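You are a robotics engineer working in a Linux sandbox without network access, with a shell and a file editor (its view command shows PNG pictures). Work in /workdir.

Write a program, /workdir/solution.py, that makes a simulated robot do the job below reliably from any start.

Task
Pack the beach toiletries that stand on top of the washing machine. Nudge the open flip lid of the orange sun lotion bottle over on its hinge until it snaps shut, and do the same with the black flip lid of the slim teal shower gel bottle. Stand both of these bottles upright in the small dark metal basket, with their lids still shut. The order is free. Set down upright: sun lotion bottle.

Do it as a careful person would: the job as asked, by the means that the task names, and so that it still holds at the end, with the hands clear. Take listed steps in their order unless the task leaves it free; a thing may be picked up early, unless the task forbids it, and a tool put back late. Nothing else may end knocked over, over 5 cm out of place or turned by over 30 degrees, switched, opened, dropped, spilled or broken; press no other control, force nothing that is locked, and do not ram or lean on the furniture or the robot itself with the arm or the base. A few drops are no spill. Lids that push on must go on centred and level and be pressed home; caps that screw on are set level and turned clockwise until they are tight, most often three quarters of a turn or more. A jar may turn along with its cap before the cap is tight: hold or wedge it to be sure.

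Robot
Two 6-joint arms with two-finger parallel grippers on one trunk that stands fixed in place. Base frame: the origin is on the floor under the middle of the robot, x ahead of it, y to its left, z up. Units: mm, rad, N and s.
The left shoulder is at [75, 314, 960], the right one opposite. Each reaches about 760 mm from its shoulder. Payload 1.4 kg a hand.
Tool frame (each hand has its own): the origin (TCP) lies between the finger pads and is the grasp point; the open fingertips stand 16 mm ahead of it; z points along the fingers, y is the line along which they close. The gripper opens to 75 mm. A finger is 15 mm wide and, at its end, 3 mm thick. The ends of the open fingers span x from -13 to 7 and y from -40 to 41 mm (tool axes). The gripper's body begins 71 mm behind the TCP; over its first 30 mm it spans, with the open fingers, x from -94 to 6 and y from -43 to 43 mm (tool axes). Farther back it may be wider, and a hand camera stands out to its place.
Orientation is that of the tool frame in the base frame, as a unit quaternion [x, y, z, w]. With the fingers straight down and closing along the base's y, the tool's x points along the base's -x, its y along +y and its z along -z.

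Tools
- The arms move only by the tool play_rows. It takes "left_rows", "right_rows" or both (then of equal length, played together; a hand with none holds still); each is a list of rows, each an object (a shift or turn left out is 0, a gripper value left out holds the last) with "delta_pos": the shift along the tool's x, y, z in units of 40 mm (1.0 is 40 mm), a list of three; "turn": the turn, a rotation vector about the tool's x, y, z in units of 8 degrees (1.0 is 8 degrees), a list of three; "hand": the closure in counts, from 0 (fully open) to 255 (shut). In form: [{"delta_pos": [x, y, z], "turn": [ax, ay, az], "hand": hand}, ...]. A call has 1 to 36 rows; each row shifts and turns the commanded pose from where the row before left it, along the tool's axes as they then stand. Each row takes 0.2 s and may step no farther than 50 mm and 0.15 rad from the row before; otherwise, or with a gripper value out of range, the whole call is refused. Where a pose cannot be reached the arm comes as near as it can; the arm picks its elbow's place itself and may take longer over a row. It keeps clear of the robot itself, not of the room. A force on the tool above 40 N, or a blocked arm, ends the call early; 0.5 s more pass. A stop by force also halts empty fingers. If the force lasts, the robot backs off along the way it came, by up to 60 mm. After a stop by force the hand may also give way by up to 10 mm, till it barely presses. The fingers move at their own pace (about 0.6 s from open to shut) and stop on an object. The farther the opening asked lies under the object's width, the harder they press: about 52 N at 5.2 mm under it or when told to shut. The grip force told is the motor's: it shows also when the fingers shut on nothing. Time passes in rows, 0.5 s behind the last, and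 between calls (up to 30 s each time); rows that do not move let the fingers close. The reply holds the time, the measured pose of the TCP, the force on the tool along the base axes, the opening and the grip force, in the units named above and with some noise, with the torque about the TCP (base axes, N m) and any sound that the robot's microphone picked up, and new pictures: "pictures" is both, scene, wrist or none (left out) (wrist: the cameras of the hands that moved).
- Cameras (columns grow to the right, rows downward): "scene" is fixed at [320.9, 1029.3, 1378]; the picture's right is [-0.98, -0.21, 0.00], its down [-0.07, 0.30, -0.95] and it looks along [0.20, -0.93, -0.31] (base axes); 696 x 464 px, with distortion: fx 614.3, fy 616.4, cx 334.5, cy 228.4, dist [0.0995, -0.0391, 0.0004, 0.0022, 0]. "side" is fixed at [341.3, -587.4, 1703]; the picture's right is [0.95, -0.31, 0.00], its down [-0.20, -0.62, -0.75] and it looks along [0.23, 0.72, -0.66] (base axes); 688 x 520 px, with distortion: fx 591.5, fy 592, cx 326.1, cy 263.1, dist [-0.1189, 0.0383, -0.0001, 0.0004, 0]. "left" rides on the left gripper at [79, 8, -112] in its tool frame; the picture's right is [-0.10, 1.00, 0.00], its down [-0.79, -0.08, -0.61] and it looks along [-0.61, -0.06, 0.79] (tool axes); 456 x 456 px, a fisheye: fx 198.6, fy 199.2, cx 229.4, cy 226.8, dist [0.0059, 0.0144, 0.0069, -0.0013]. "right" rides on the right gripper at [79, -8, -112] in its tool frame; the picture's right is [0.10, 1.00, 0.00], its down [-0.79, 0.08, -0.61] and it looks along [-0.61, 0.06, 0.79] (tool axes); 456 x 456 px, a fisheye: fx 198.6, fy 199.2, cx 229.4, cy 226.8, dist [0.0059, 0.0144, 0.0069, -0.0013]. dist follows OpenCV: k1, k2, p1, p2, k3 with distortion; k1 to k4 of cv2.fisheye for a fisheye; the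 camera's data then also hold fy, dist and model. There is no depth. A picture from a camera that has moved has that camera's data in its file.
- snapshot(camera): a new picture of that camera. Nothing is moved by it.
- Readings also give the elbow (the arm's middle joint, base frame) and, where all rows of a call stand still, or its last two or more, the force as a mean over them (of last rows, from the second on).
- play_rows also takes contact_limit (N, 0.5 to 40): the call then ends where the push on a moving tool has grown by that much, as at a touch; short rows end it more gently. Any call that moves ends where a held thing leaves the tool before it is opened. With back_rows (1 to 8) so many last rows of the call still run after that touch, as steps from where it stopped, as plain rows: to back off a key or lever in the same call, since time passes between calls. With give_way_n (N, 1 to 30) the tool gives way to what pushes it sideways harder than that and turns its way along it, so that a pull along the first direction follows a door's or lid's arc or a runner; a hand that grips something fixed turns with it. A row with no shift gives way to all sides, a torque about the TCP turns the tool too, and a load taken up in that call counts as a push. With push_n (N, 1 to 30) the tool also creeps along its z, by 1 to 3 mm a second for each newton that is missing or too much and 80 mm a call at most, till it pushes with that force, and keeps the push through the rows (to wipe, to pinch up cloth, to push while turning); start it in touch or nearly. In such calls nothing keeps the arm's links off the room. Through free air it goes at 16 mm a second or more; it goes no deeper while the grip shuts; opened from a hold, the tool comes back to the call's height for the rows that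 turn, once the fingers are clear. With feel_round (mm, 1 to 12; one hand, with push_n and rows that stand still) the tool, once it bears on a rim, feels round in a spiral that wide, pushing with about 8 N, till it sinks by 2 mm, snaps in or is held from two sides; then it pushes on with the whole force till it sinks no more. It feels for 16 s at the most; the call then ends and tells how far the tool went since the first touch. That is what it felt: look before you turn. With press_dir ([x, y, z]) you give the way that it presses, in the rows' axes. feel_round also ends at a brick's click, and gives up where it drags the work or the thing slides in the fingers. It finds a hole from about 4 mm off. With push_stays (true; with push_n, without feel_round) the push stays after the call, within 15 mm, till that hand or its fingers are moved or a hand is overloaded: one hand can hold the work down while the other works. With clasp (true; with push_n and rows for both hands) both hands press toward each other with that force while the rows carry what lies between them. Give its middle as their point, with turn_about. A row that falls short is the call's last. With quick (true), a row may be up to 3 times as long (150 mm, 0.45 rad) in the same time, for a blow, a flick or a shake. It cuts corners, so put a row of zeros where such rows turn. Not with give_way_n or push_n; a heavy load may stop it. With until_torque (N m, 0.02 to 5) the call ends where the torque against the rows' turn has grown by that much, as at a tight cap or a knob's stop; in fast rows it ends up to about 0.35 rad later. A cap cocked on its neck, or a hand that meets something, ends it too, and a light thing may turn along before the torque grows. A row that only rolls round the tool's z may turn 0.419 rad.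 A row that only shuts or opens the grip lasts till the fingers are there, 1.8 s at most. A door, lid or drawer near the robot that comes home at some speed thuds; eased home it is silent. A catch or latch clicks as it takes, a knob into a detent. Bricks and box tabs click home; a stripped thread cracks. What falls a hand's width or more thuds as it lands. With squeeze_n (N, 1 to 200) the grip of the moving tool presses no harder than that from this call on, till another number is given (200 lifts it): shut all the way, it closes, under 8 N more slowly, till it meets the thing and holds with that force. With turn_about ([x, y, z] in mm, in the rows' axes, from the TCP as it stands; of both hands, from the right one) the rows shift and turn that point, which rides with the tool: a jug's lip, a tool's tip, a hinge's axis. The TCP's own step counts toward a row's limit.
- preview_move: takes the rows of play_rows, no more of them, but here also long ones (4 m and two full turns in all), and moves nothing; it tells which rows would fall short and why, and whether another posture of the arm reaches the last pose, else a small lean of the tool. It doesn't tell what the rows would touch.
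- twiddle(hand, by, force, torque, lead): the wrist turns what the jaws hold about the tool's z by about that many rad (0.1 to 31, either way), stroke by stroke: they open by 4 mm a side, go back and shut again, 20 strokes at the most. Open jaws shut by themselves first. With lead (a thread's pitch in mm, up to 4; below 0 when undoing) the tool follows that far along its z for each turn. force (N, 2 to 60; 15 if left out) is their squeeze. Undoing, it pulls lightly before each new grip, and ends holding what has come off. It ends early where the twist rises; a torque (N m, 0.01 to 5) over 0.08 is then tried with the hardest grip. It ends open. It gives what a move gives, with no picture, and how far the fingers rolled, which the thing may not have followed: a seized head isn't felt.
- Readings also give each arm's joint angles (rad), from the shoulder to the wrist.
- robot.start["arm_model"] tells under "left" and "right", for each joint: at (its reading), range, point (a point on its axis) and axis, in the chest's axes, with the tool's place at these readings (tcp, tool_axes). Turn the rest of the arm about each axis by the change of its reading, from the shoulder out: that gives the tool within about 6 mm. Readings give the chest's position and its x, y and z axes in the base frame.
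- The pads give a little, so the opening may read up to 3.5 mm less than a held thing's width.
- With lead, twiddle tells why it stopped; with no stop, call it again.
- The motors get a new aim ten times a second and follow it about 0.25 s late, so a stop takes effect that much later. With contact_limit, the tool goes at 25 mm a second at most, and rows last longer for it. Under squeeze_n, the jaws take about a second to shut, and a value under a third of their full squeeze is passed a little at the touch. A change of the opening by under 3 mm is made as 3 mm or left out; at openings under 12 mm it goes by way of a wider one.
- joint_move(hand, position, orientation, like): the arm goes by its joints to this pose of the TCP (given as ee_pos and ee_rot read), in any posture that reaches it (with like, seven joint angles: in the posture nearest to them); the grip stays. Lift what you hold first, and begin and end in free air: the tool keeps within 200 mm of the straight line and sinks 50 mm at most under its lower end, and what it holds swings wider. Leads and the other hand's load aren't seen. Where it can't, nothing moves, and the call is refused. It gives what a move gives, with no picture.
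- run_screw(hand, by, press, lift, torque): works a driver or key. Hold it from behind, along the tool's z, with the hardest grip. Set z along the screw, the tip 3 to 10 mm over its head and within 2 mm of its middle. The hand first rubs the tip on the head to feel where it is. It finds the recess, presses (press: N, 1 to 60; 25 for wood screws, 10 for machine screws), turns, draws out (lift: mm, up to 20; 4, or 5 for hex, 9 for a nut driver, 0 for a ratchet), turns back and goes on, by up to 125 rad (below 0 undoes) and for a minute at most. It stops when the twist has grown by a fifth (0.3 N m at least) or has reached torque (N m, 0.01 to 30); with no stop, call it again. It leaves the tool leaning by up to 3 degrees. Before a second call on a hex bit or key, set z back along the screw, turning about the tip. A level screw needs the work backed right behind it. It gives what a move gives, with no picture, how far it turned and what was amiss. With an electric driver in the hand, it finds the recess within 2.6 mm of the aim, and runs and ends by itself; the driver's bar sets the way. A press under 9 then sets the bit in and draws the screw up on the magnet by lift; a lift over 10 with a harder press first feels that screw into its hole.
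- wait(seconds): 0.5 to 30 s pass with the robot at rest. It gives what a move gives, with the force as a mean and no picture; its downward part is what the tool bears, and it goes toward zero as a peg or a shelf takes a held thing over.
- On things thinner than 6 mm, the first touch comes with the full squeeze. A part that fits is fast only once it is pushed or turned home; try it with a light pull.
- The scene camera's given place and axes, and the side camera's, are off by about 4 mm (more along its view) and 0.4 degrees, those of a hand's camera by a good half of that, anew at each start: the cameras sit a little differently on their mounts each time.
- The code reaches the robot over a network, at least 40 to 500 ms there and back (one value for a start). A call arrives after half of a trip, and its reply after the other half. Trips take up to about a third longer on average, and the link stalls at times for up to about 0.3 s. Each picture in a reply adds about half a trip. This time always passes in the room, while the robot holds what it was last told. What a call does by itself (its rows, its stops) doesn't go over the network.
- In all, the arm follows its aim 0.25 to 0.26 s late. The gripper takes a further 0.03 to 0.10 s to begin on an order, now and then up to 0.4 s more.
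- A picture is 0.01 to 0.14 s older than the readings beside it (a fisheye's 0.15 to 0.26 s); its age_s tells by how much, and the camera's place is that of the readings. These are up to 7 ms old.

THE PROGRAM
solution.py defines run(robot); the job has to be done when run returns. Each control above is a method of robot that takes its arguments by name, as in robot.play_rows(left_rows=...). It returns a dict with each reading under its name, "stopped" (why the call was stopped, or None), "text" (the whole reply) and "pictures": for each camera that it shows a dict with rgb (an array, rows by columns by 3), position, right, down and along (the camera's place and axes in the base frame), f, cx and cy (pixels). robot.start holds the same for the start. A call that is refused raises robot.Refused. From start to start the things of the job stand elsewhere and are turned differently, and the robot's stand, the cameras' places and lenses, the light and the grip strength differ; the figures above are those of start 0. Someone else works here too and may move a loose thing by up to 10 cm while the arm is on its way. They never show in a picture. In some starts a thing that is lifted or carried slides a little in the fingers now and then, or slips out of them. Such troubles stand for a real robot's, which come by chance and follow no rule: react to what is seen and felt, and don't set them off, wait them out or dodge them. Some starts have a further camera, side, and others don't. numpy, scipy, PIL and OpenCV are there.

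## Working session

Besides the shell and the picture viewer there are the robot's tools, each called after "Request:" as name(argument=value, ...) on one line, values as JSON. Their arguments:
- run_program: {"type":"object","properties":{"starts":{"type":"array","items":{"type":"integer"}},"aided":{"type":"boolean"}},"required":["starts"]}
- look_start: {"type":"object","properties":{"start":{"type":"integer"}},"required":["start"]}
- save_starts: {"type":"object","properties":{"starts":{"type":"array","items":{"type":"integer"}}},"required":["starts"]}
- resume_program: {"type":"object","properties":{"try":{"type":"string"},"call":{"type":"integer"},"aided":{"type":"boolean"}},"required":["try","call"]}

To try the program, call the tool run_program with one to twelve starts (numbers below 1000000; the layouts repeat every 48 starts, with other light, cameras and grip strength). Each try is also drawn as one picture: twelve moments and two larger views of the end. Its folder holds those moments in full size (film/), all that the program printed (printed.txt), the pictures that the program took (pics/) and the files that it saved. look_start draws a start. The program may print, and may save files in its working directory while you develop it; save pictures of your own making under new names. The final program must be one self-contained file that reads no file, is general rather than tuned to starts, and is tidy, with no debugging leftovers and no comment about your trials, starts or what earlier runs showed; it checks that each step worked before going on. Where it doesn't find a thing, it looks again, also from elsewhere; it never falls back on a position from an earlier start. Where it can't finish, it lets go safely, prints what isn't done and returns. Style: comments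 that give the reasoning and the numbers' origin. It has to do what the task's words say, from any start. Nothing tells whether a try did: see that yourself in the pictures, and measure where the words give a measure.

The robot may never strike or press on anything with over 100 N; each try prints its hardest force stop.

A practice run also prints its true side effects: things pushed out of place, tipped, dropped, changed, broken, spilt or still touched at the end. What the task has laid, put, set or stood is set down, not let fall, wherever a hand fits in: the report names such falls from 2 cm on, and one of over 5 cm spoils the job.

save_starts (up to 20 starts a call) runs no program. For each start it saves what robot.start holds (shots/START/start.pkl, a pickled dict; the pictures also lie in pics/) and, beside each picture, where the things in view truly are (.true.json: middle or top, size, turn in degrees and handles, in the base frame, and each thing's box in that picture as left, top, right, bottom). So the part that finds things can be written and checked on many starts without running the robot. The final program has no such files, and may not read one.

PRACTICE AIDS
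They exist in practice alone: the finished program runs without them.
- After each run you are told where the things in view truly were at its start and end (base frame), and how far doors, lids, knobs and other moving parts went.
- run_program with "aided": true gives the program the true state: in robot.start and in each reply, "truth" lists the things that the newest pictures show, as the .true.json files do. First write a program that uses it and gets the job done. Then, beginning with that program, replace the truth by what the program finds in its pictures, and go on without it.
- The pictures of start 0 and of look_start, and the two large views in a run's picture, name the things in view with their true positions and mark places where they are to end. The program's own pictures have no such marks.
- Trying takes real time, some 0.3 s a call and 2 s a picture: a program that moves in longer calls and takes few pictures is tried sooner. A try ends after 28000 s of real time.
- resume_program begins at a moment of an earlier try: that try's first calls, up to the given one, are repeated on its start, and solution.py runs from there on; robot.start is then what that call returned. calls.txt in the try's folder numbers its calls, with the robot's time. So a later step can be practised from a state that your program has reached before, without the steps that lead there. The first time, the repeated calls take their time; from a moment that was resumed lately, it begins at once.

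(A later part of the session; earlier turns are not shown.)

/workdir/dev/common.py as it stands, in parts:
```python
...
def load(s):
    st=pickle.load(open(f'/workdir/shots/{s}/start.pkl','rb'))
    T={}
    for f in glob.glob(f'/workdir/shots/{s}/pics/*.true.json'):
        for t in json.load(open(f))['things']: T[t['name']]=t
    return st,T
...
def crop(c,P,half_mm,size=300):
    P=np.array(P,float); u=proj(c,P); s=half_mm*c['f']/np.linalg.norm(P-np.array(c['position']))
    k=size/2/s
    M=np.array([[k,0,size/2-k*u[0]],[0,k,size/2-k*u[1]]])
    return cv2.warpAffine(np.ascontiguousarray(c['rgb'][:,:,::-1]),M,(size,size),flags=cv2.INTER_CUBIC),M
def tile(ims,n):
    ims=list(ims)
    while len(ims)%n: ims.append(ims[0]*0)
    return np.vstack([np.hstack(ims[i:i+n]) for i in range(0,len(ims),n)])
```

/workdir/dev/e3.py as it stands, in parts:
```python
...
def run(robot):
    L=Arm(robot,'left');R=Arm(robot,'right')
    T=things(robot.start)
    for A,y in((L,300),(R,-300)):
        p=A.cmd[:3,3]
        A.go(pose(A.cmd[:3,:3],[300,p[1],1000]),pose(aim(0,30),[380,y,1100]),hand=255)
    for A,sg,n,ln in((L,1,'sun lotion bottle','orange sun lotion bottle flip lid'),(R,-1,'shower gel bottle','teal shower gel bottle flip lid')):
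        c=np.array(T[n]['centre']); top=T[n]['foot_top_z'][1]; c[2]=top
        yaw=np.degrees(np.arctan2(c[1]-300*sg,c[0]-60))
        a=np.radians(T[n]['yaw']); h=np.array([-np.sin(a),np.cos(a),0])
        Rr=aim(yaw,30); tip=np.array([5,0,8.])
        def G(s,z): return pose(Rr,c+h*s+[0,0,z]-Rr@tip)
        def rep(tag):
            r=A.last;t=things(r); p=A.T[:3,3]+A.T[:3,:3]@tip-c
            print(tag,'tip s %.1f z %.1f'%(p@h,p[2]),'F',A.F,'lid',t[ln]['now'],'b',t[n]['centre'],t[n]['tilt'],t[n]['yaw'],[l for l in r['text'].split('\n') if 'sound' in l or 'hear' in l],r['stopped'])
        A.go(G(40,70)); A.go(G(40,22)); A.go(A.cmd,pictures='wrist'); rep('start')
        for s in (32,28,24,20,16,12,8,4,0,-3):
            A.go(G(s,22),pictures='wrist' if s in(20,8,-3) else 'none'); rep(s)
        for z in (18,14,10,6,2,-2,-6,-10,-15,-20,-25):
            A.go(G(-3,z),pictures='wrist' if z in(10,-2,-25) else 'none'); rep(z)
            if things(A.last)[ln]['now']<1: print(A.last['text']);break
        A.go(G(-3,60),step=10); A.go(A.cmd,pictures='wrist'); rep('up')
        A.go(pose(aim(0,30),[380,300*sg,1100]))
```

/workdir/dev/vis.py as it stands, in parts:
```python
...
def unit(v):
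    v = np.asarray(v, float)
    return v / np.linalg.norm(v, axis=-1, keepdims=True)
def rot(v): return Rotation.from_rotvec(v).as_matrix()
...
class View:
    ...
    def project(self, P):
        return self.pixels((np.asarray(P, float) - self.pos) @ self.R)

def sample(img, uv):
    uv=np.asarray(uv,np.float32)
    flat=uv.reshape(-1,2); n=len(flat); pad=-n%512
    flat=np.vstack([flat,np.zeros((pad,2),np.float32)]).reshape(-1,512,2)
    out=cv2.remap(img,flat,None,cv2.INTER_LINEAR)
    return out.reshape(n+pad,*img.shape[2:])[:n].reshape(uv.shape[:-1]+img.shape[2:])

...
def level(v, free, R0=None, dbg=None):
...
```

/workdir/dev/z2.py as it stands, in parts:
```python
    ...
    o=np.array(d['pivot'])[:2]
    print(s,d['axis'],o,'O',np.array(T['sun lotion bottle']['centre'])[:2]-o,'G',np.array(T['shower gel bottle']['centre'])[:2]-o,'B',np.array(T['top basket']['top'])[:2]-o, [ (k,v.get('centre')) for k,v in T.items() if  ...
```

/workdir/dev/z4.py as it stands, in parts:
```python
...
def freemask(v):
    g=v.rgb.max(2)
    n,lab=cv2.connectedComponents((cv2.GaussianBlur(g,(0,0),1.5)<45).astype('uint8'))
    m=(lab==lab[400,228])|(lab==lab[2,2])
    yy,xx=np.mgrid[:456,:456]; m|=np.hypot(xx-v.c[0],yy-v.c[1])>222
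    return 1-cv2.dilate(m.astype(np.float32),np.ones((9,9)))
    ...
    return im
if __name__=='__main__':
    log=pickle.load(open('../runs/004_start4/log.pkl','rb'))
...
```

View /workdir/dev/m1.png

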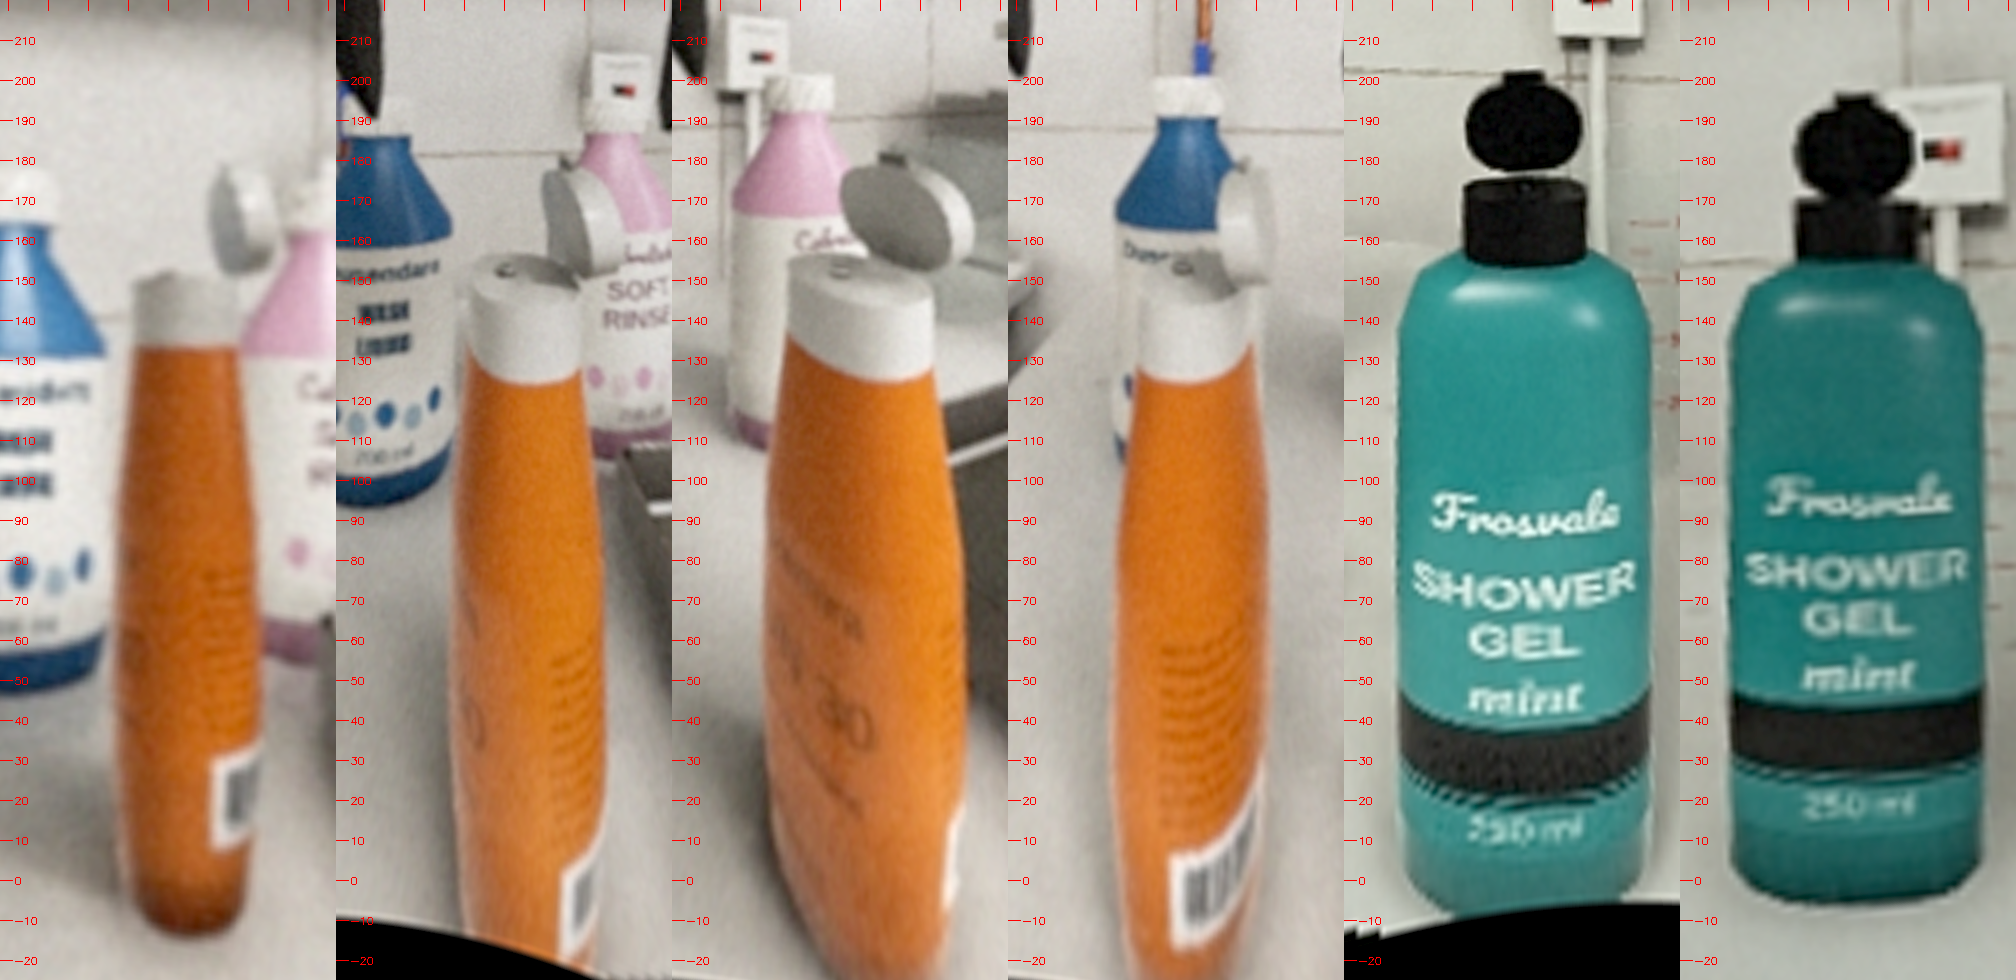

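```bash
cd /workdir/dev; cat >> vis.py <<'E'

def oval(a, b, z, power=2.0, n=48):
    t = (np.arange(n) + 0.5) * 2 * np.pi / n
    c, s = np.cos(t), np.sin(t)
    return np.stack([a * np.sign(c) * np.abs(c) ** (2 / power), b * np.sign(s) * np.abs(s) ** (2 / power), np.full(n, z)], -1)

def flat(v, P, centre):
    w = unit(centre - v.pos); a = unit(np.cross(w, v.R[:, 1])); b = np.cross(w, a)
    d = P - v.pos
    return (np.stack([d @ a, d @ b], -1) / np.maximum(d @ w, 1)[..., None] * 1000).astype(np.float32)

def rim(v, P, step=2.5):
    xy = flat(v, P, P.mean(0))
    i = cv2.convexHull(xy, returnPoints=False)[:, 0]; j = np.roll(i, -1)
    uv = v.project(P)
    s = np.r_[0, np.cumsum(np.linalg.norm(uv[j] - uv[i], axis=1) + 1e-6)]
    at = (np.arange(max(12, int(min(s[-1] / step, 160)))) + 0.5); at *= s[-1] / len(at)
    k = np.searchsorted(s, at) - 1
    t = ((at - s[k]) / (s[k + 1] - s[k]))[:, None]
    X = P[i[k]] * (1 - t) + P[j[k]] * t
    d = v.project(X + 0.2 * unit(P[j[k]] - P[i[k]])) - v.project(X)
    n = unit(np.stack([d[:, 1], -d[:, 0]], -1) + 1e-12)
    n *= np.sign(np.sum(n * (v.project(X) - v.project(P.mean(0)))))
    return i[k], j[k], t, n

def covered(v, X, P):
    c = P.mean(0); hull = cv2.convexHull(flat(v, P, c))[:, 0]
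    e = np.roll(hull, -1, 0) - hull; n = unit(np.stack([e[:, 1], -e[:, 0]], -1) + 1e-9)
    return -((flat(v, X, c)[:, None] - hull) * n).sum(-1).max(1) * np.linalg.norm(c - v.pos) / 1000

def seek(img, uv, n, reach, sign=None):
    "offset of the best edge along n"
    s = np.arange(-reach - 1, reach + 1.01, 0.5)
    tang = np.stack([-n[:, 1], n[:, 0]], -1)
    p = sum(sample(img, uv[:, None] + s[:, None] * n[:, None] + o * tang[:, None]) for o in (-0.8, 0, 0.8)) / 3
    g = p[:, :-4] - p[:, 4:]
    g = np.linalg.norm(g, axis=-1) if g.ndim == 3 else g * sign
    k = np.clip((g * np.exp(-0.5 * (s[2:-2] / reach) ** 2)).argmax(1), 1, g.shape[1] - 2); i = np.arange(len(k))
    a, b, c = g[i, k - 1], g[i, k], g[i, k + 1]
    peak = (b >= a) & (b >= c)
    return s[2:-2][k] + 0.25 * np.clip((a - c) / np.minimum(a - 2 * b + c, -1e-6), -1, 1), b * peak
E
cat > shapefit.py <<'E'
from common import *
from vis import *
from z4 import freemask
import sys
from scipy.optimize import least_squares
from scipy.sparse import lil_matrix
kind=sys.argv[1]
name={'o':'sun lotion bottle','g':'shower gel bottle'}[kind]
if kind=='o':
    Z=np.array([0,4,15,35,55,75,95,115,134.]); a=np.array([24,26.5,29,32,33,32,29.5,26,22.]); b=np.array([12,14,16,17.5,18,17.5,16.5,15,13.]); cap=[22,13,151.5]; mix=np.array([1,0,-1.])
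else:
    Z=np.array([0,4,12,70,132,142,149,153,156.]); a=np.array([28,31,33,33,33,31,27,22,16.]); b=np.array([14,16,18,18,18,17.5,17,16,15.]); cap=[15,15,172]; mix=np.array([-1,0.7,0.3])
s0=np.r_[a,b,cap,Z[-1],2.4,2.2]; N=len(Z)
def parts(s):
    z=Z.copy(); z[-1]=s[-3]
    body=np.vstack([oval(s[i],s[N+i],z[i],s[-2]) for i in range(N)])
    cp=np.vstack([oval(s[2*N],s[2*N+1],zz,s[-1]) for zz in (z[-1],s[2*N+2])])
    return body,cp
obs=[]
for s in range(36):
    st,T=load(s)
    for cam in('scene','side'):
        v=View(st['pictures'][cam]); v.free=np.ones(v.rgb.shape[:2],np.float32); v.free[:3]=0;v.free[:,:3]=0;v.free[-3:]=0;v.free[:,-3:]=0
        obs.append([v,T[name],np.zeros(3),0])
for f in sys.argv[2:]:
    log=pickle.load(open(f,'rb'))
    for d in log[1:]:
        if d['hand']!={'o':'left','g':'right'}[kind]: continue
        v=View(d['pictures'][d['hand']]); v.free=freemask(v); v.R,_=level(v,v.free)
        yy,xx=np.mgrid[:456,:456]; v.free=(np.hypot(xx-v.c[0],yy-v.c[1])<222).astype(np.float32)
        obs.append([v,[t for t in d['truth'] if t['name']==name][0],np.zeros(3),1])
for o in obs:
    v=o[0]; v.col=v.rgb.astype(np.float32); v.ch=(v.col@mix).astype(np.float32)
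def world(P,t,off): return P@rot([0,0,np.radians(t['yaw'])]).T+[t['centre'][0],t['centre'][1],850]+off
s=s0.copy()
for it,reach in enumerate([10,7,5,4,3,2.5,2.5,2,2,2,2,2]):
    body,cp=parts(s); allv=np.vstack([body,cp])
    H=np.zeros((len(s),len(s))); g=np.zeros(len(s)); stash=[]; res=[]
    dV=[(np.vstack(parts(s+1e-3*np.eye(len(s))[k]))-allv)/1e-3 for k in range(len(s))]
    for o in obs:
        v,t,off,hand=o
        B,C=world(body,t,off),world(cp,t,off); W=np.vstack([B,C])
        i,j,tt,n=rim(v,B); X=B[i]*(1-tt)+B[j]*tt
        d,st=seek(v.ch,v.project(X),n,reach,1); ok=(covered(v,X,C)<-0.7)&(st>max(8,0.35*np.percentile(st,75)))
        i2,j2,t2,n2=rim(v,C); X2=C[i2]*(1-t2)+C[j2]*t2; ins=covered(v,X2,B)>1.0
        d2,st2=seek(v.ch,v.project(X2),n2,reach,-1); ok2=ins&(st2>max(8,0.35*np.percentile(st,75)))
        d3,st3=seek(v.col,v.project(X2),n2,min(reach,2.5)); ok3=(covered(v,X2,B)<-1.5)&(st3>30)&(it>3)
        I=np.r_[i,i2+len(B),i2+len(B)];Jx=np.r_[j,j2+len(B),j2+len(B)];TT=np.vstack([tt,t2,t2]);Nn=np.vstack([n,n2,n2]);D=np.r_[d,d2,d3];OK=np.r_[ok,ok2,ok3]
        X=W[I]*(1-TT)+W[Jx]*TT; uv=v.project(X); OK&=sample(v.free,uv)>0.9
        if OK.sum()<25: stash.append(None); continue
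        I,Jx,TT,Nn,D,X,uv=I[OK],Jx[OK],TT[OK],Nn[OK],D[OK],X[OK],uv[OK]
        G=np.stack([((v.project(X+e*0.1)-uv)*Nn).sum(1)/0.1 for e in np.eye(3)],1)
        Rz=rot([0,0,np.radians(t['yaw'])])
        Js=np.stack([(((dv[I]*(1-TT)+dv[Jx]*TT)@Rz.T)*G).sum(1) for dv in dV],1)
        sc=max(0.4,reach/4) if it<6 else 0.4
        w=1/(1+(D/sc)**2)**1.5/0.5**2
        Hoo=(G*w[:,None]).T@G+np.eye(3)/(15 if hand else 5)**2; go=G.T@(w*D)-off/(15 if hand else 5)**2
        Hso=(Js*w[:,None]).T@G
        H+=(Js*w[:,None]).T@Js-Hso@np.linalg.solve(Hoo,Hso.T); g+=Js.T@(w*D)-Hso@np.linalg.solve(Hoo,go)
        stash.append((Hoo,go,Hso)); res.append(np.median(np.abs(D)))
    pr=np.ones(len(s))/2**2; pr[-2:]=1/0.3**2
    ds=np.linalg.solve(H+np.diag(pr),g-pr*(s-s0)) if it>3 else np.zeros(len(s))
    s+=ds
    for o,x in zip(obs,stash):
        if x: o[2]=o[2]+np.linalg.solve(x[0],x[1]-x[2].T@ds)
    print(it,len(res),np.median(res).round(3))
np.set_printoptions(precision=1,suppress=True,linewidth=200)
print(Z);print(s[:N]);print(s[N:2*N]);print(s[2*N:].round(2).tolist())
offs=np.array([o[2] for o in obs if not o[3]]); print('fixed off',offs.mean(0),offs.std(0))
ims=[]
for o in obs:
    if o[3]:
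        print(o[2],o[0].pos)
for o in obs[72::2]+obs[:10:2]:
    v,t,off,_=o; c=dict(rgb=v.rgb,position=v.pos,right=v.R[:,0],down=v.R[:,1],along=v.R[:,2],f=v.f[0],fy=v.f[1],cx=v.c[0],cy=v.c[1],dist=v.dist,model='fisheye' if v.fisheye else 'r')
    im,M=crop(c,np.array(t['centre'])+[0,0,10],105,450)
    for P in parts(s):
        P=world(P,t,off); i,j,tt,n=rim(v,P); uv=v.project(P[i]*(1-tt)+P[j]*tt)@M[:,:2].T+M[:,2]
        for p in uv: cv2.circle(im,(int(p[0]),int(p[1])),1,(255,0,255),-1)
    ims.append(im[:,75:375])
cv2.imwrite(f'm_{kind}.png',tile(ims[:12],6))
E
python3 shapefit.py o ../runs/004_start4/log.pkl; python3 shapefit.py g ../runs/004_start4/log.pkl; python3 -c "
import cv2,numpy as np
cv2.imwrite('m1.png',np.vstack([cv2.imread('m_o.png'),cv2.imread('m_g.png')]))"
```

```text
0 85 1.879
1 85 0.362
2 85 0.297
3 85 0.275
4 85 0.308
5 85 0.156
6 85 0.14
7 85 0.121
8 85 0.122
9 85 0.119
10 85 0.12
11 85 0.124
[  0.   4.  15.  35.  55.  75.  95. 115. 134.]
[22.8 26.6 29.1 31.5 32.7 31.9 31.1 26.  23.8]
[10.4 14.6 16.  17.1 17.7 17.3 17.  15.  12.8]
[23.6, 12.93, 151.48, 135.4, 2.41, 2.44]
fixed off [ 0.4  0.9 -0. ] [4.  3.6 3.5]
[ 4.3 -6.5 -2.9] [ 307.6  252.3 1046.6]
[ 1.8 -5.2 -2.4] [ 385.9  231.4 1047.7]
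[-0.9 -4.8 -1.3] [ 435.6  219.4 1048.9]
[-0.6 -4.2 -0.5] [ 465.5  212.4 1040.4]
[-0.4 -3.2 -1. ] [ 448.8  217.8 1086.6]
[-0.3 -3.5 -0.4] [ 457.4  215.5 1031.2]
[ 2.8 -5.  -0.9] [ 443.4  152.9 1049.5]
[-2.8 -2.3 -0.3] [ 478.5  276.3 1049.4]
[-0.6 -3.7 -1.7] [ 402.8  336.6 1045.6]
[-0.1 -3.3 -4.8] [ 366.6  277.3 1058.7]
[10.2 -4.  -0.5] [ 345.6  200.7 1055. ]
[ 7.9 -3.9 -1.2] [ 344.8  129.6 1049.1]
[ 2.6 -4.6 -1.3] [349.1 239.4 987.4]
[ 4.8 -6.4 -2.6] [ 310.   248.3 1044.6]
0 85 1.745
1 85 0.377
2 85 0.285
3 85 0.271
4 85 0.275
5 85 0.161
6 85 0.153
7 85 0.129
8 85 0.122
9 85 0.121
10 85 0.122
11 85 0.121
[  0.   4.  12.  70. 132. 142. 149. 153. 156.]
[28.5 31.2 32.2 32.5 32.3 30.1 26.1 19.6 14.4]
[15.5 17.  17.6 17.4 17.4 16.4 13.7 14.9 13.9]
[16.07, 12.41, 170.09, 154.33, 2.45, 2.41]
fixed off [ 0.4 -0.2  0.5] [4.7 3.3 4. ]
[ 8.2 -1.  -0.9] [ 357.7 -237.6 1067.5]
[ 8.4 -0.9  0.9] [ 441.1 -217.5 1068.2]
[ 6.9 -1.1  1. ] [ 488.  -205.4 1069.6]
[ 6.5 -1.1  1.3] [ 516.9 -198.1 1059.6]
[ 5.7 -1.9  1. ] [ 508.4 -200.6 1049.6]
[ 7.3 -1.4  1. ] [ 529.  -257.9 1070.8]
[ 5.  -3.4  0.9] [ 492.4 -136.3 1069.5]
[ 7.  -5.5  0.5] [ 398.3 -115.6 1066.6]
[ 9.4 -4.9 -0.7] [ 395.6 -183.5 1072.7]
[8.1 0.7 0.6] [ 418.2 -260.9 1078.1]
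[7.5 1.9 0.6] [ 452.5 -322.3 1068.6]
[ 7.7 -0.1  0.1] [ 403.2 -226.4 1007.4]
[ 8.6 -0.9  0.7] [ 364.4 -233.9 1062.8]
```

View /workdir/dev/m1.png

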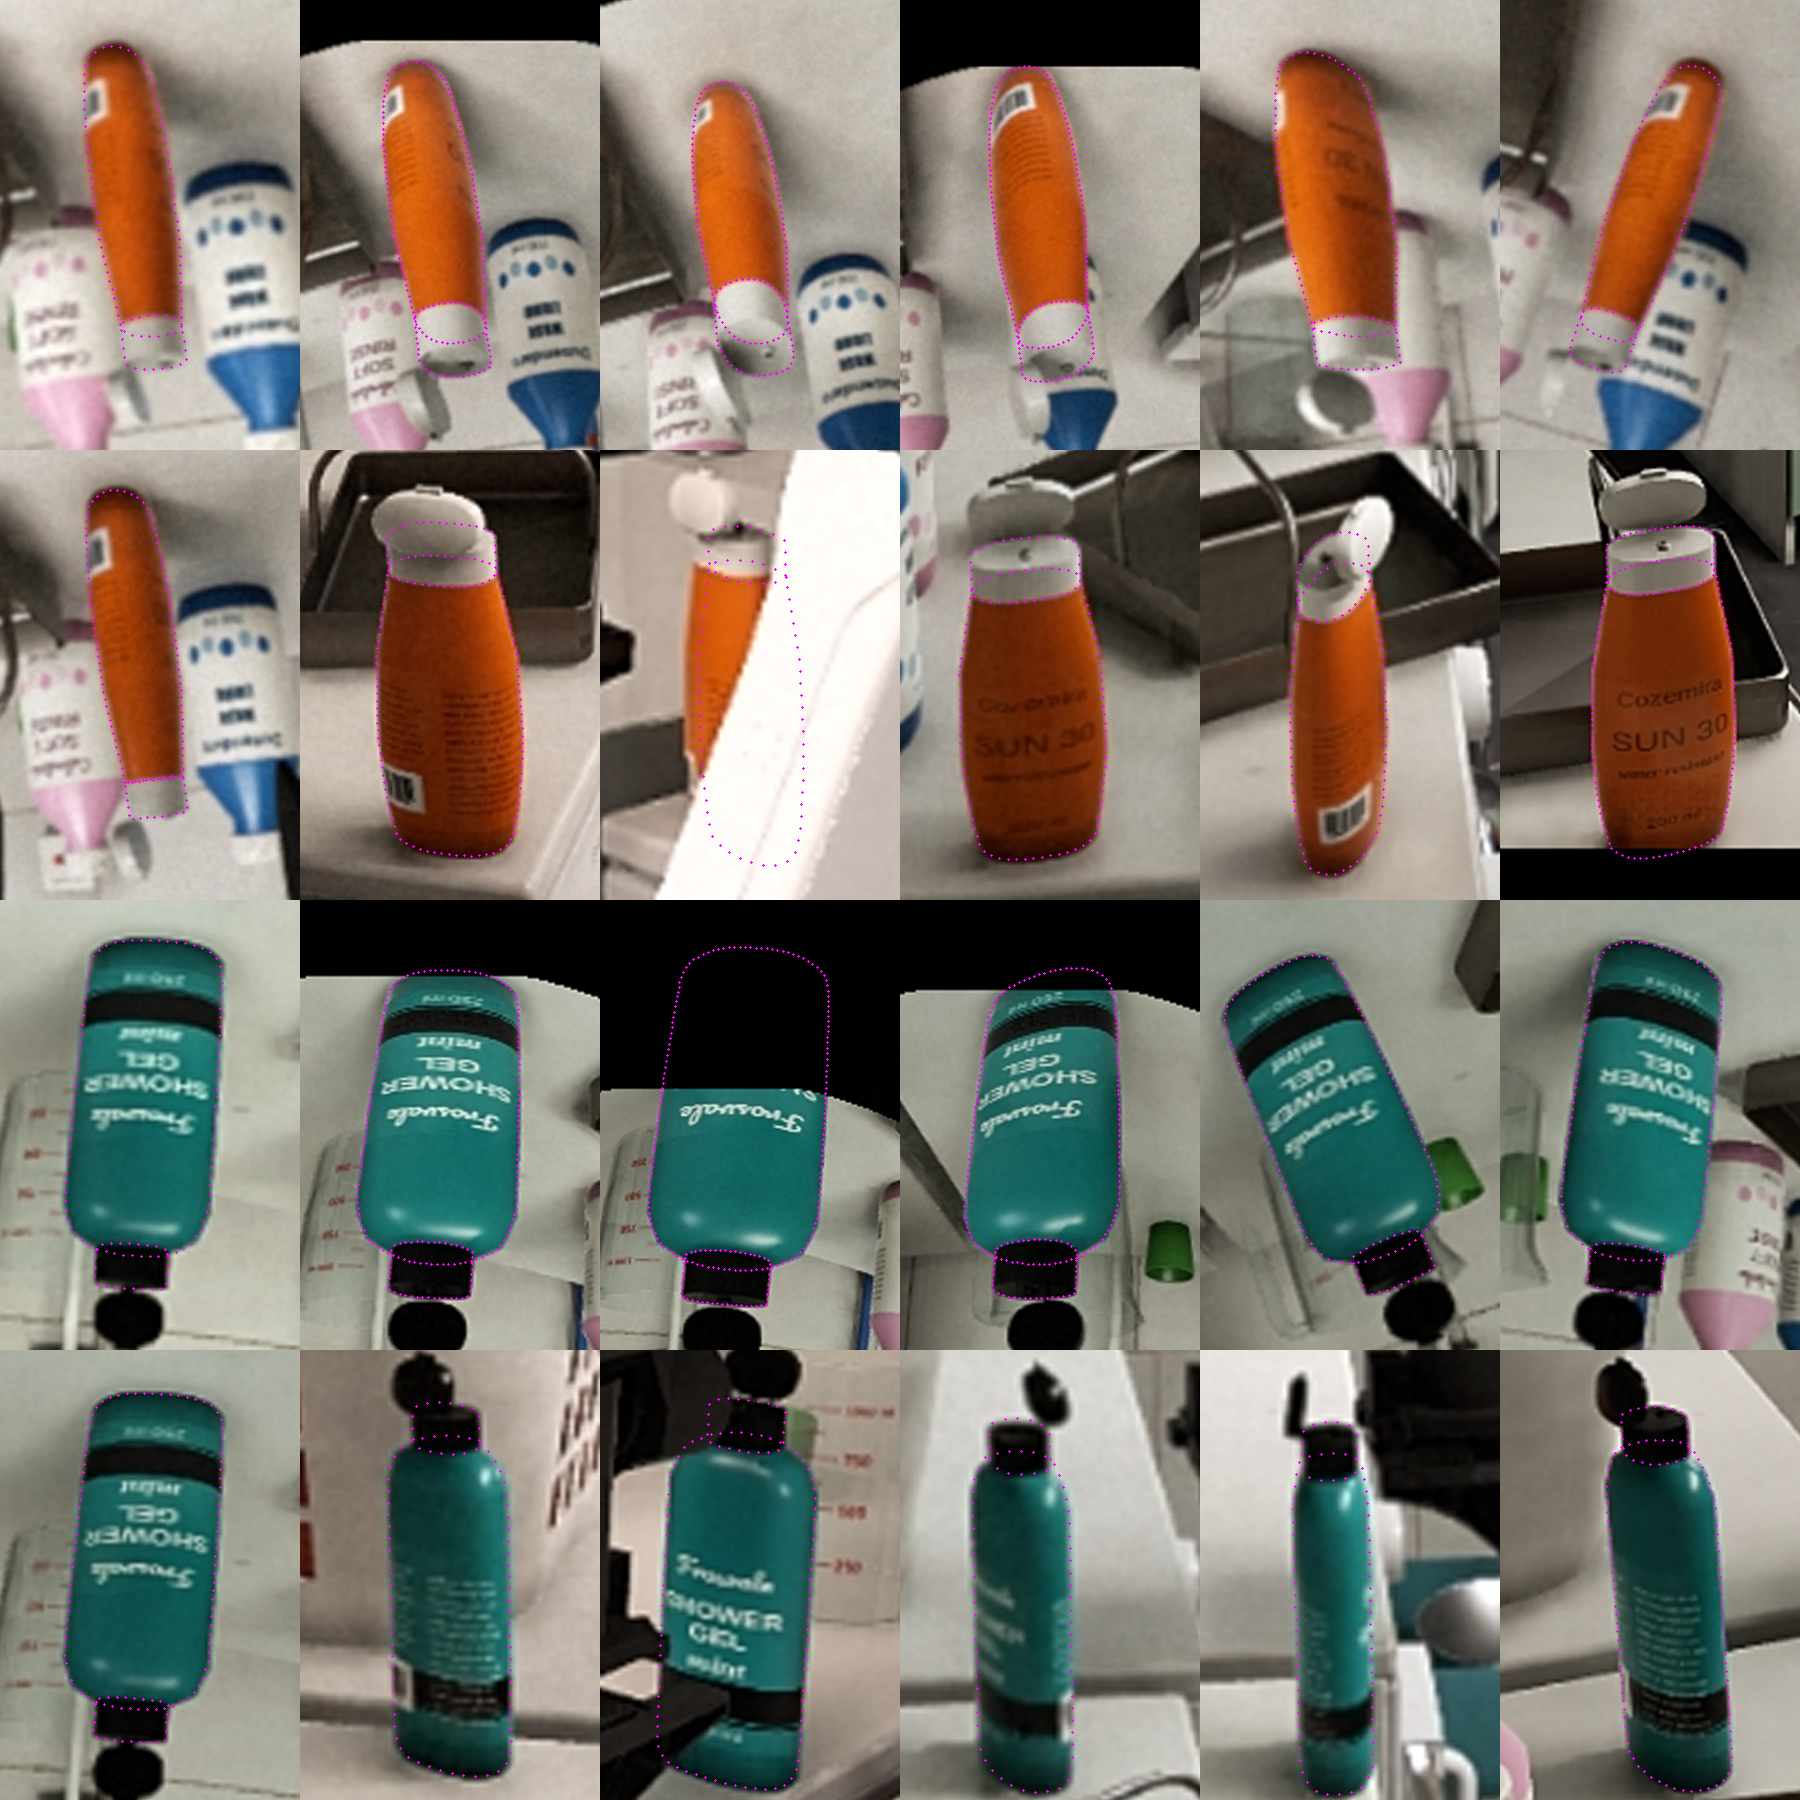

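```bash
cd /workdir/dev; cat > z5.py <<'E'
from common import *
from vis import *
for n,l in(('sun lotion bottle','orange sun lotion bottle flip lid'),('shower gel bottle','teal shower gel bottle flip lid')):
    A=[]
    for s in range(36):
        st,T=load(s); R=rot([0,0,np.radians(T[n]['yaw'])]); c=np.array(T[n]['centre']); c[2]=850
        A.append([(np.array(p)-c)@R for p in (T[l]['centre'],T[l]['handles'][0],T[l]['pivot'])])
    print(n,np.mean(A,0).round(2))
def plane(v,o,ex,ey,xr,yr,k):
    yy,xx=np.mgrid[yr[1]:yr[0]:-1/k,xr[0]:xr[1]:1/k]
    P=o+xx[...,None]*ex+yy[...,None]*ey
    im=cv2.remap(np.ascontiguousarray(v.rgb[:,:,::-1]),v.project(P).astype(np.float32),None,cv2.INTER_CUBIC)
    im=(255*(im/255.)**0.7).astype('uint8')
    for z in range(int(yr[0])//10*10+10,int(yr[1]),10):
        y=int((yr[1]-z)*k); cv2.line(im,(0,y),(12,y),(0,0,255)); cv2.putText(im,str(z),(14,y+4),0,0.3,(0,0,255))
    for x in range(-100,101,20): cv2.line(im,(int((x-xr[0])*k),0),(int((x-xr[0])*k),10),(0,0,255))
    return im
ims=[]
for s,cam in((0,'scene'),(7,'scene'),(11,'scene'),(25,'scene'),(27,'scene'),(30,'side')):
    st,T=load(s); t=T['top basket']; R=rot([0,0,np.radians(t['yaw'])]); v=View(st['pictures'][cam])
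    ims.append(plane(v,np.array(t['top'])-[0,0,4]+R@[0,-35,0],R[:,0],R[:,2],(-110,110),(-60,120),2.5))
a=tile(ims,3)
ims=[]
for s,cam in((4,'side'),(8,'side'),(10,'scene'),(28,'side'),(32,'side'),(22,'side')):
    st,T=load(s); t=T['top basket']; R=rot([0,0,np.radians(t['yaw'])]); v=View(st['pictures'][cam])
    ims.append(plane(v,np.array(t['top'])+[0,0,31],R[:,1],-R[:,0],(-110,110),(-100,100),2.5))
cv2.imwrite('m1.png',np.vstack([a,tile(ims,3)]))
E
python3 z5.py
```

```text
sun lotion bottle [[-3.000e-02  1.459e+01  1.660e+02]
 [-0.000e+00  1.168e+01  1.800e+02]
 [-2.000e-02  1.312e+01  1.520e+02]]
shower gel bottle [[-3.000e-02  1.440e+01  1.860e+02]
 [-6.000e-02  1.161e+01  2.000e+02]
 [-3.000e-02  1.300e+01  1.720e+02]]
```

View /workdir/dev/m1.png

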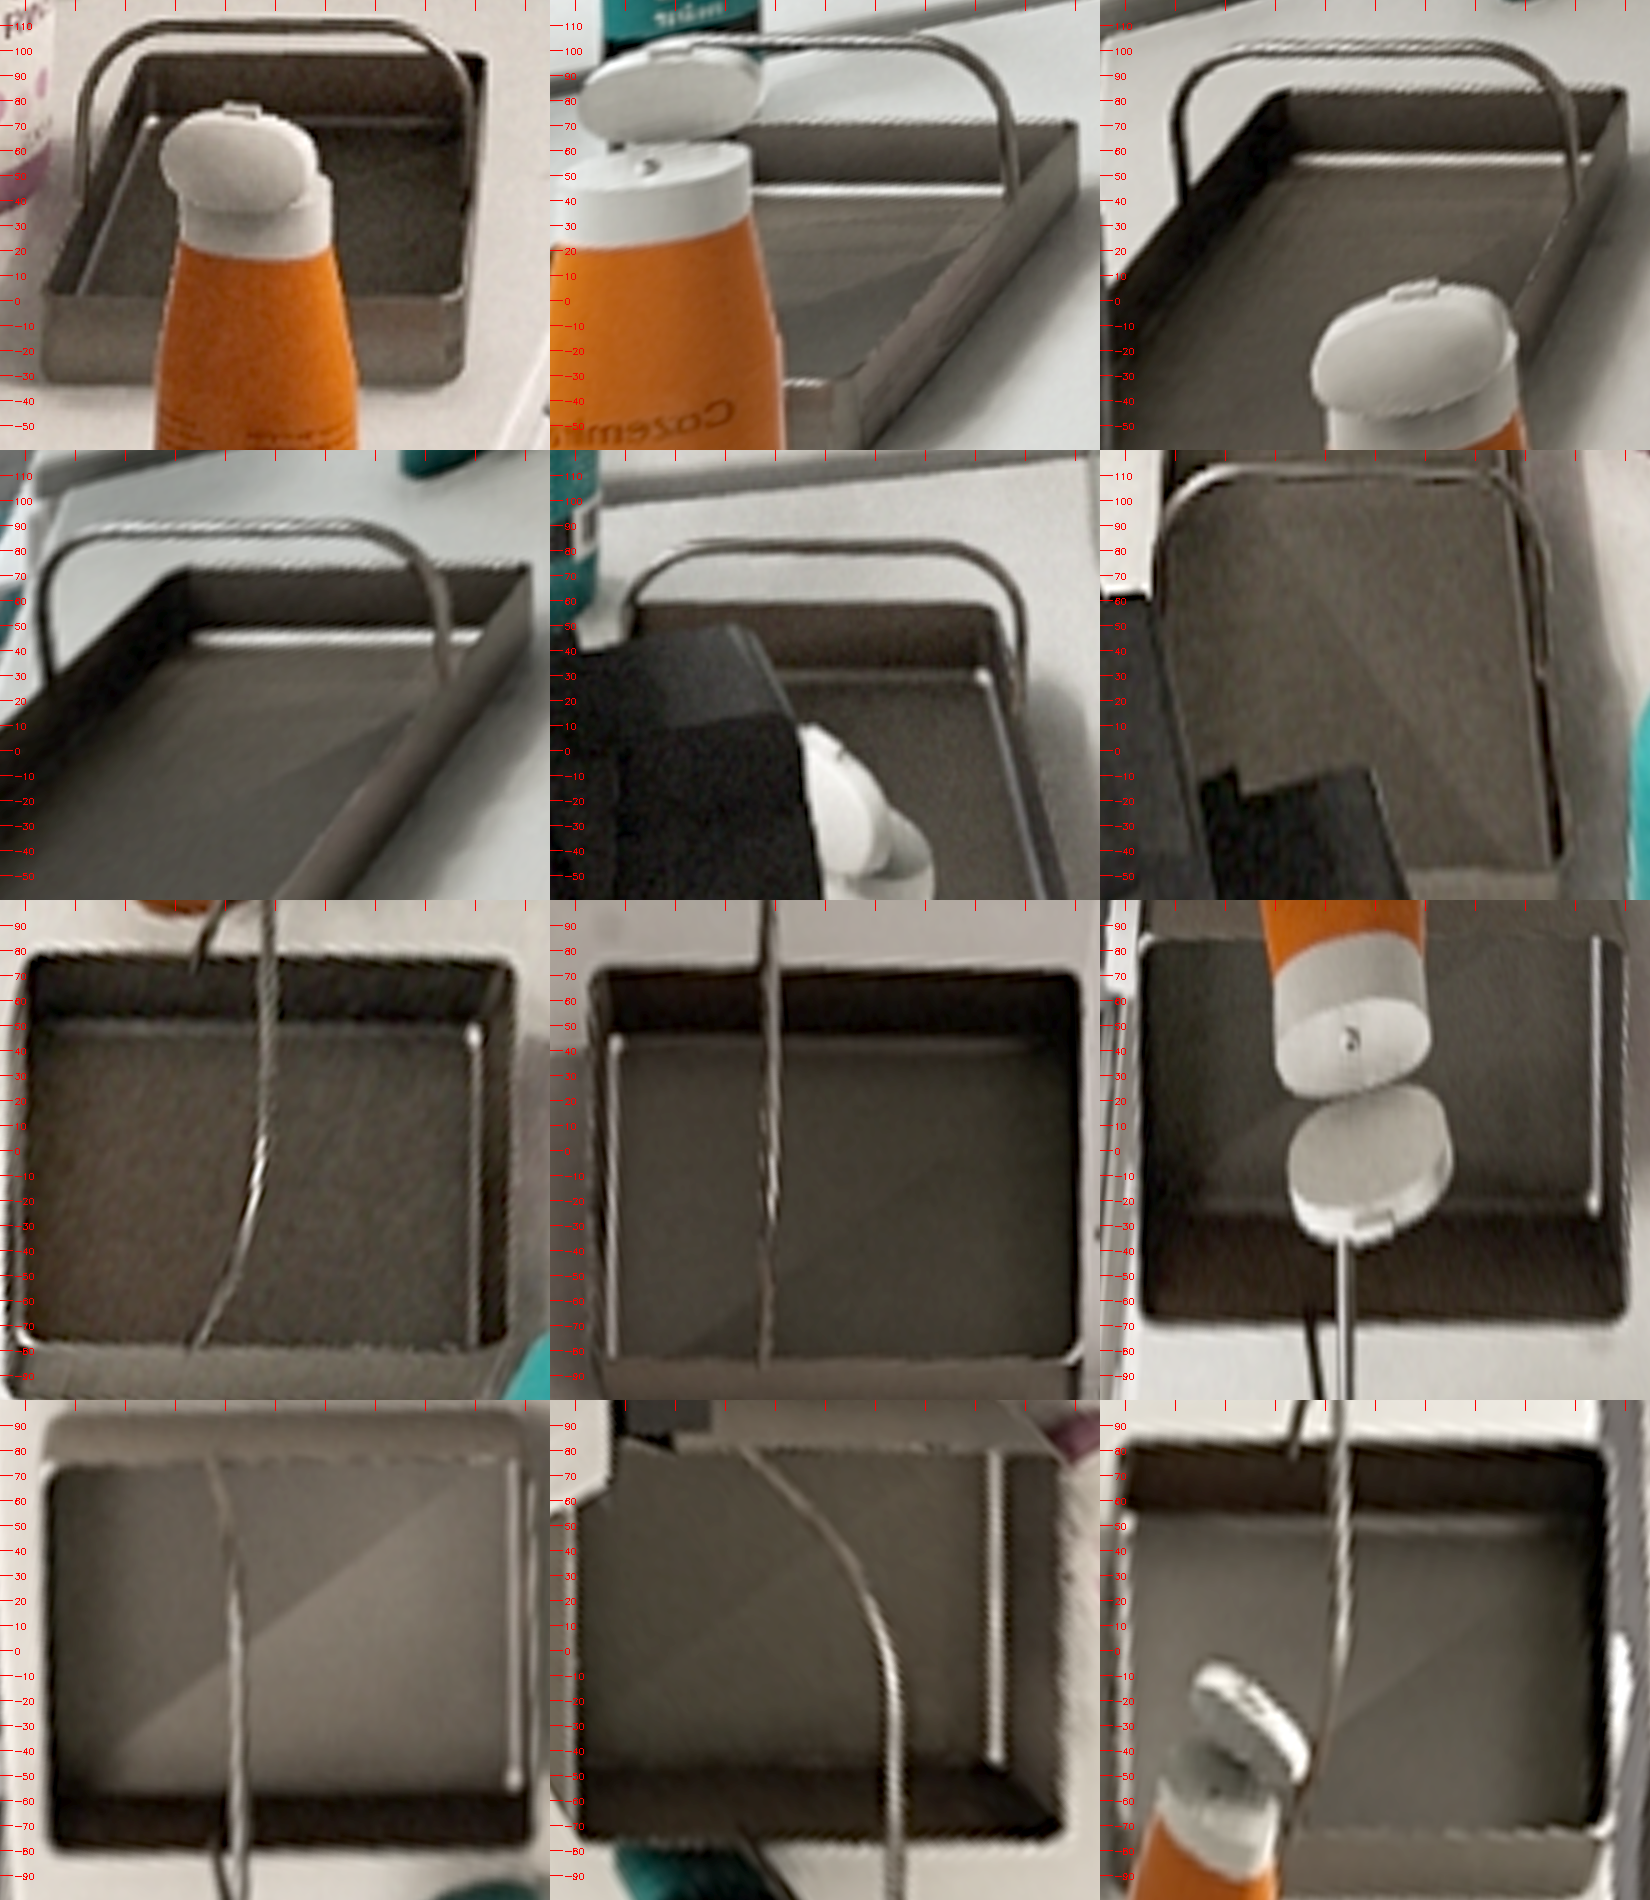

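```bash
cd /workdir/dev; cat > z6.py <<'E'
from common import *
from vis import *
def plane(v,o,ex,ey,xr,yr,k,g=0.5):
    yy,xx=np.mgrid[yr[1]:yr[0]:-1/k,xr[0]:xr[1]:1/k]
    P=o+xx[...,None]*ex+yy[...,None]*ey
    im=cv2.remap(np.ascontiguousarray(v.rgb[:,:,::-1]),v.project(P).astype(np.float32),None,cv2.INTER_CUBIC)
    im=(255*(im/255.)**g).astype('uint8')
    st=10 if k>2 else 50
    for z in range(int(yr[0])//st*st+st,int(yr[1]),st):
        y=int((yr[1]-z)*k); cv2.line(im,(0,y),(12,y),(0,0,255)); cv2.putText(im,str(z),(14,y+4),0,0.35,(0,0,255))
        for x in range(int(xr[0])//st*st+st,int(xr[1]),st): cv2.circle(im,(int((x-xr[0])*k),y),1,(0,0,255) if x else (0,255,0),-1)
    return im
def loadpic(base):
    c=json.load(open(base+'.json')); c['rgb']=cv2.imread(base+'.png')[:,:,::-1]; return c
if __name__=='__main__':
    ims=[]
    log=pickle.load(open('../runs/004_start4/log.pkl','rb'))
    for base,h,i in(('../runs/003_start4/pics/048_left','left',1),('../runs/004_start4/pics/005_left','left',1),('../runs/005_start4/pics/040_right','right',20)):
        d=log[i]; v0=View(d['pictures'][h]); Rt=Rotation.from_quat(d[h+'_ee_rot']).as_matrix()
        v=View(loadpic(base)); v.R=Rt.T@v0.R; v.pos=Rt.T@(v0.pos-d[h+'_ee_pos']); print(v.pos,v.R.round(3))
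        ims.append(plane(v,np.array([6.,0,0]),np.array([0,-1.,0]),np.array([0,0,-1.]),(-85,85),(-30,110),3.6))
    a=np.hstack(ims)
    # side outline from the scene picture
    v=View(loadpic('../runs/003_start4/pics/048_scene')); Rt=Rotation.from_quat([0.001, 0.865, 0.001, 0.502]).as_matrix()
    b=plane(v,np.array([560.4, 299.8, 1119.6]),Rt[:,2],-Rt[:,0],(-280,40),(-110,160),2.4,0.4)
    st,T=load(28); v=View(st['pictures']['side'])
    c=plane(v,np.array([496,35,1130.]),np.array([0,-1.,0]),np.array([1.,0,0]),(-100,1000),(-100,560),0.97,0.8)
    H=max(b.shape[0],c.shape[0]); pad=lambda im,H,W:cv2.copyMakeBorder(im,0,H-im.shape[0],0,W-im.shape[1],0)
    row=np.hstack([pad(b,H,b.shape[1]),pad(c,H,c.shape[1])]); W=max(row.shape[1],a.shape[1])
    cv2.imwrite('m1.png',np.vstack([pad(a,a.shape[0],W),pad(row,H,W)]))
E
python3 z6.py
```

```text
[  79.11297431    8.18179176 -112.31035384] [[-0.095 -0.786 -0.611]
 [ 0.996 -0.074 -0.06 ]
 [ 0.002 -0.614  0.789]]
[  79.11297431    8.18179176 -112.31035384] [[-0.095 -0.786 -0.611]
 [ 0.996 -0.074 -0.06 ]
 [ 0.002 -0.614  0.789]]
[  80.76225718   -8.99004844 -111.88644621] [[ 0.1   -0.787 -0.608]
 [ 0.995  0.077  0.064]
 [-0.004 -0.612  0.791]]
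```

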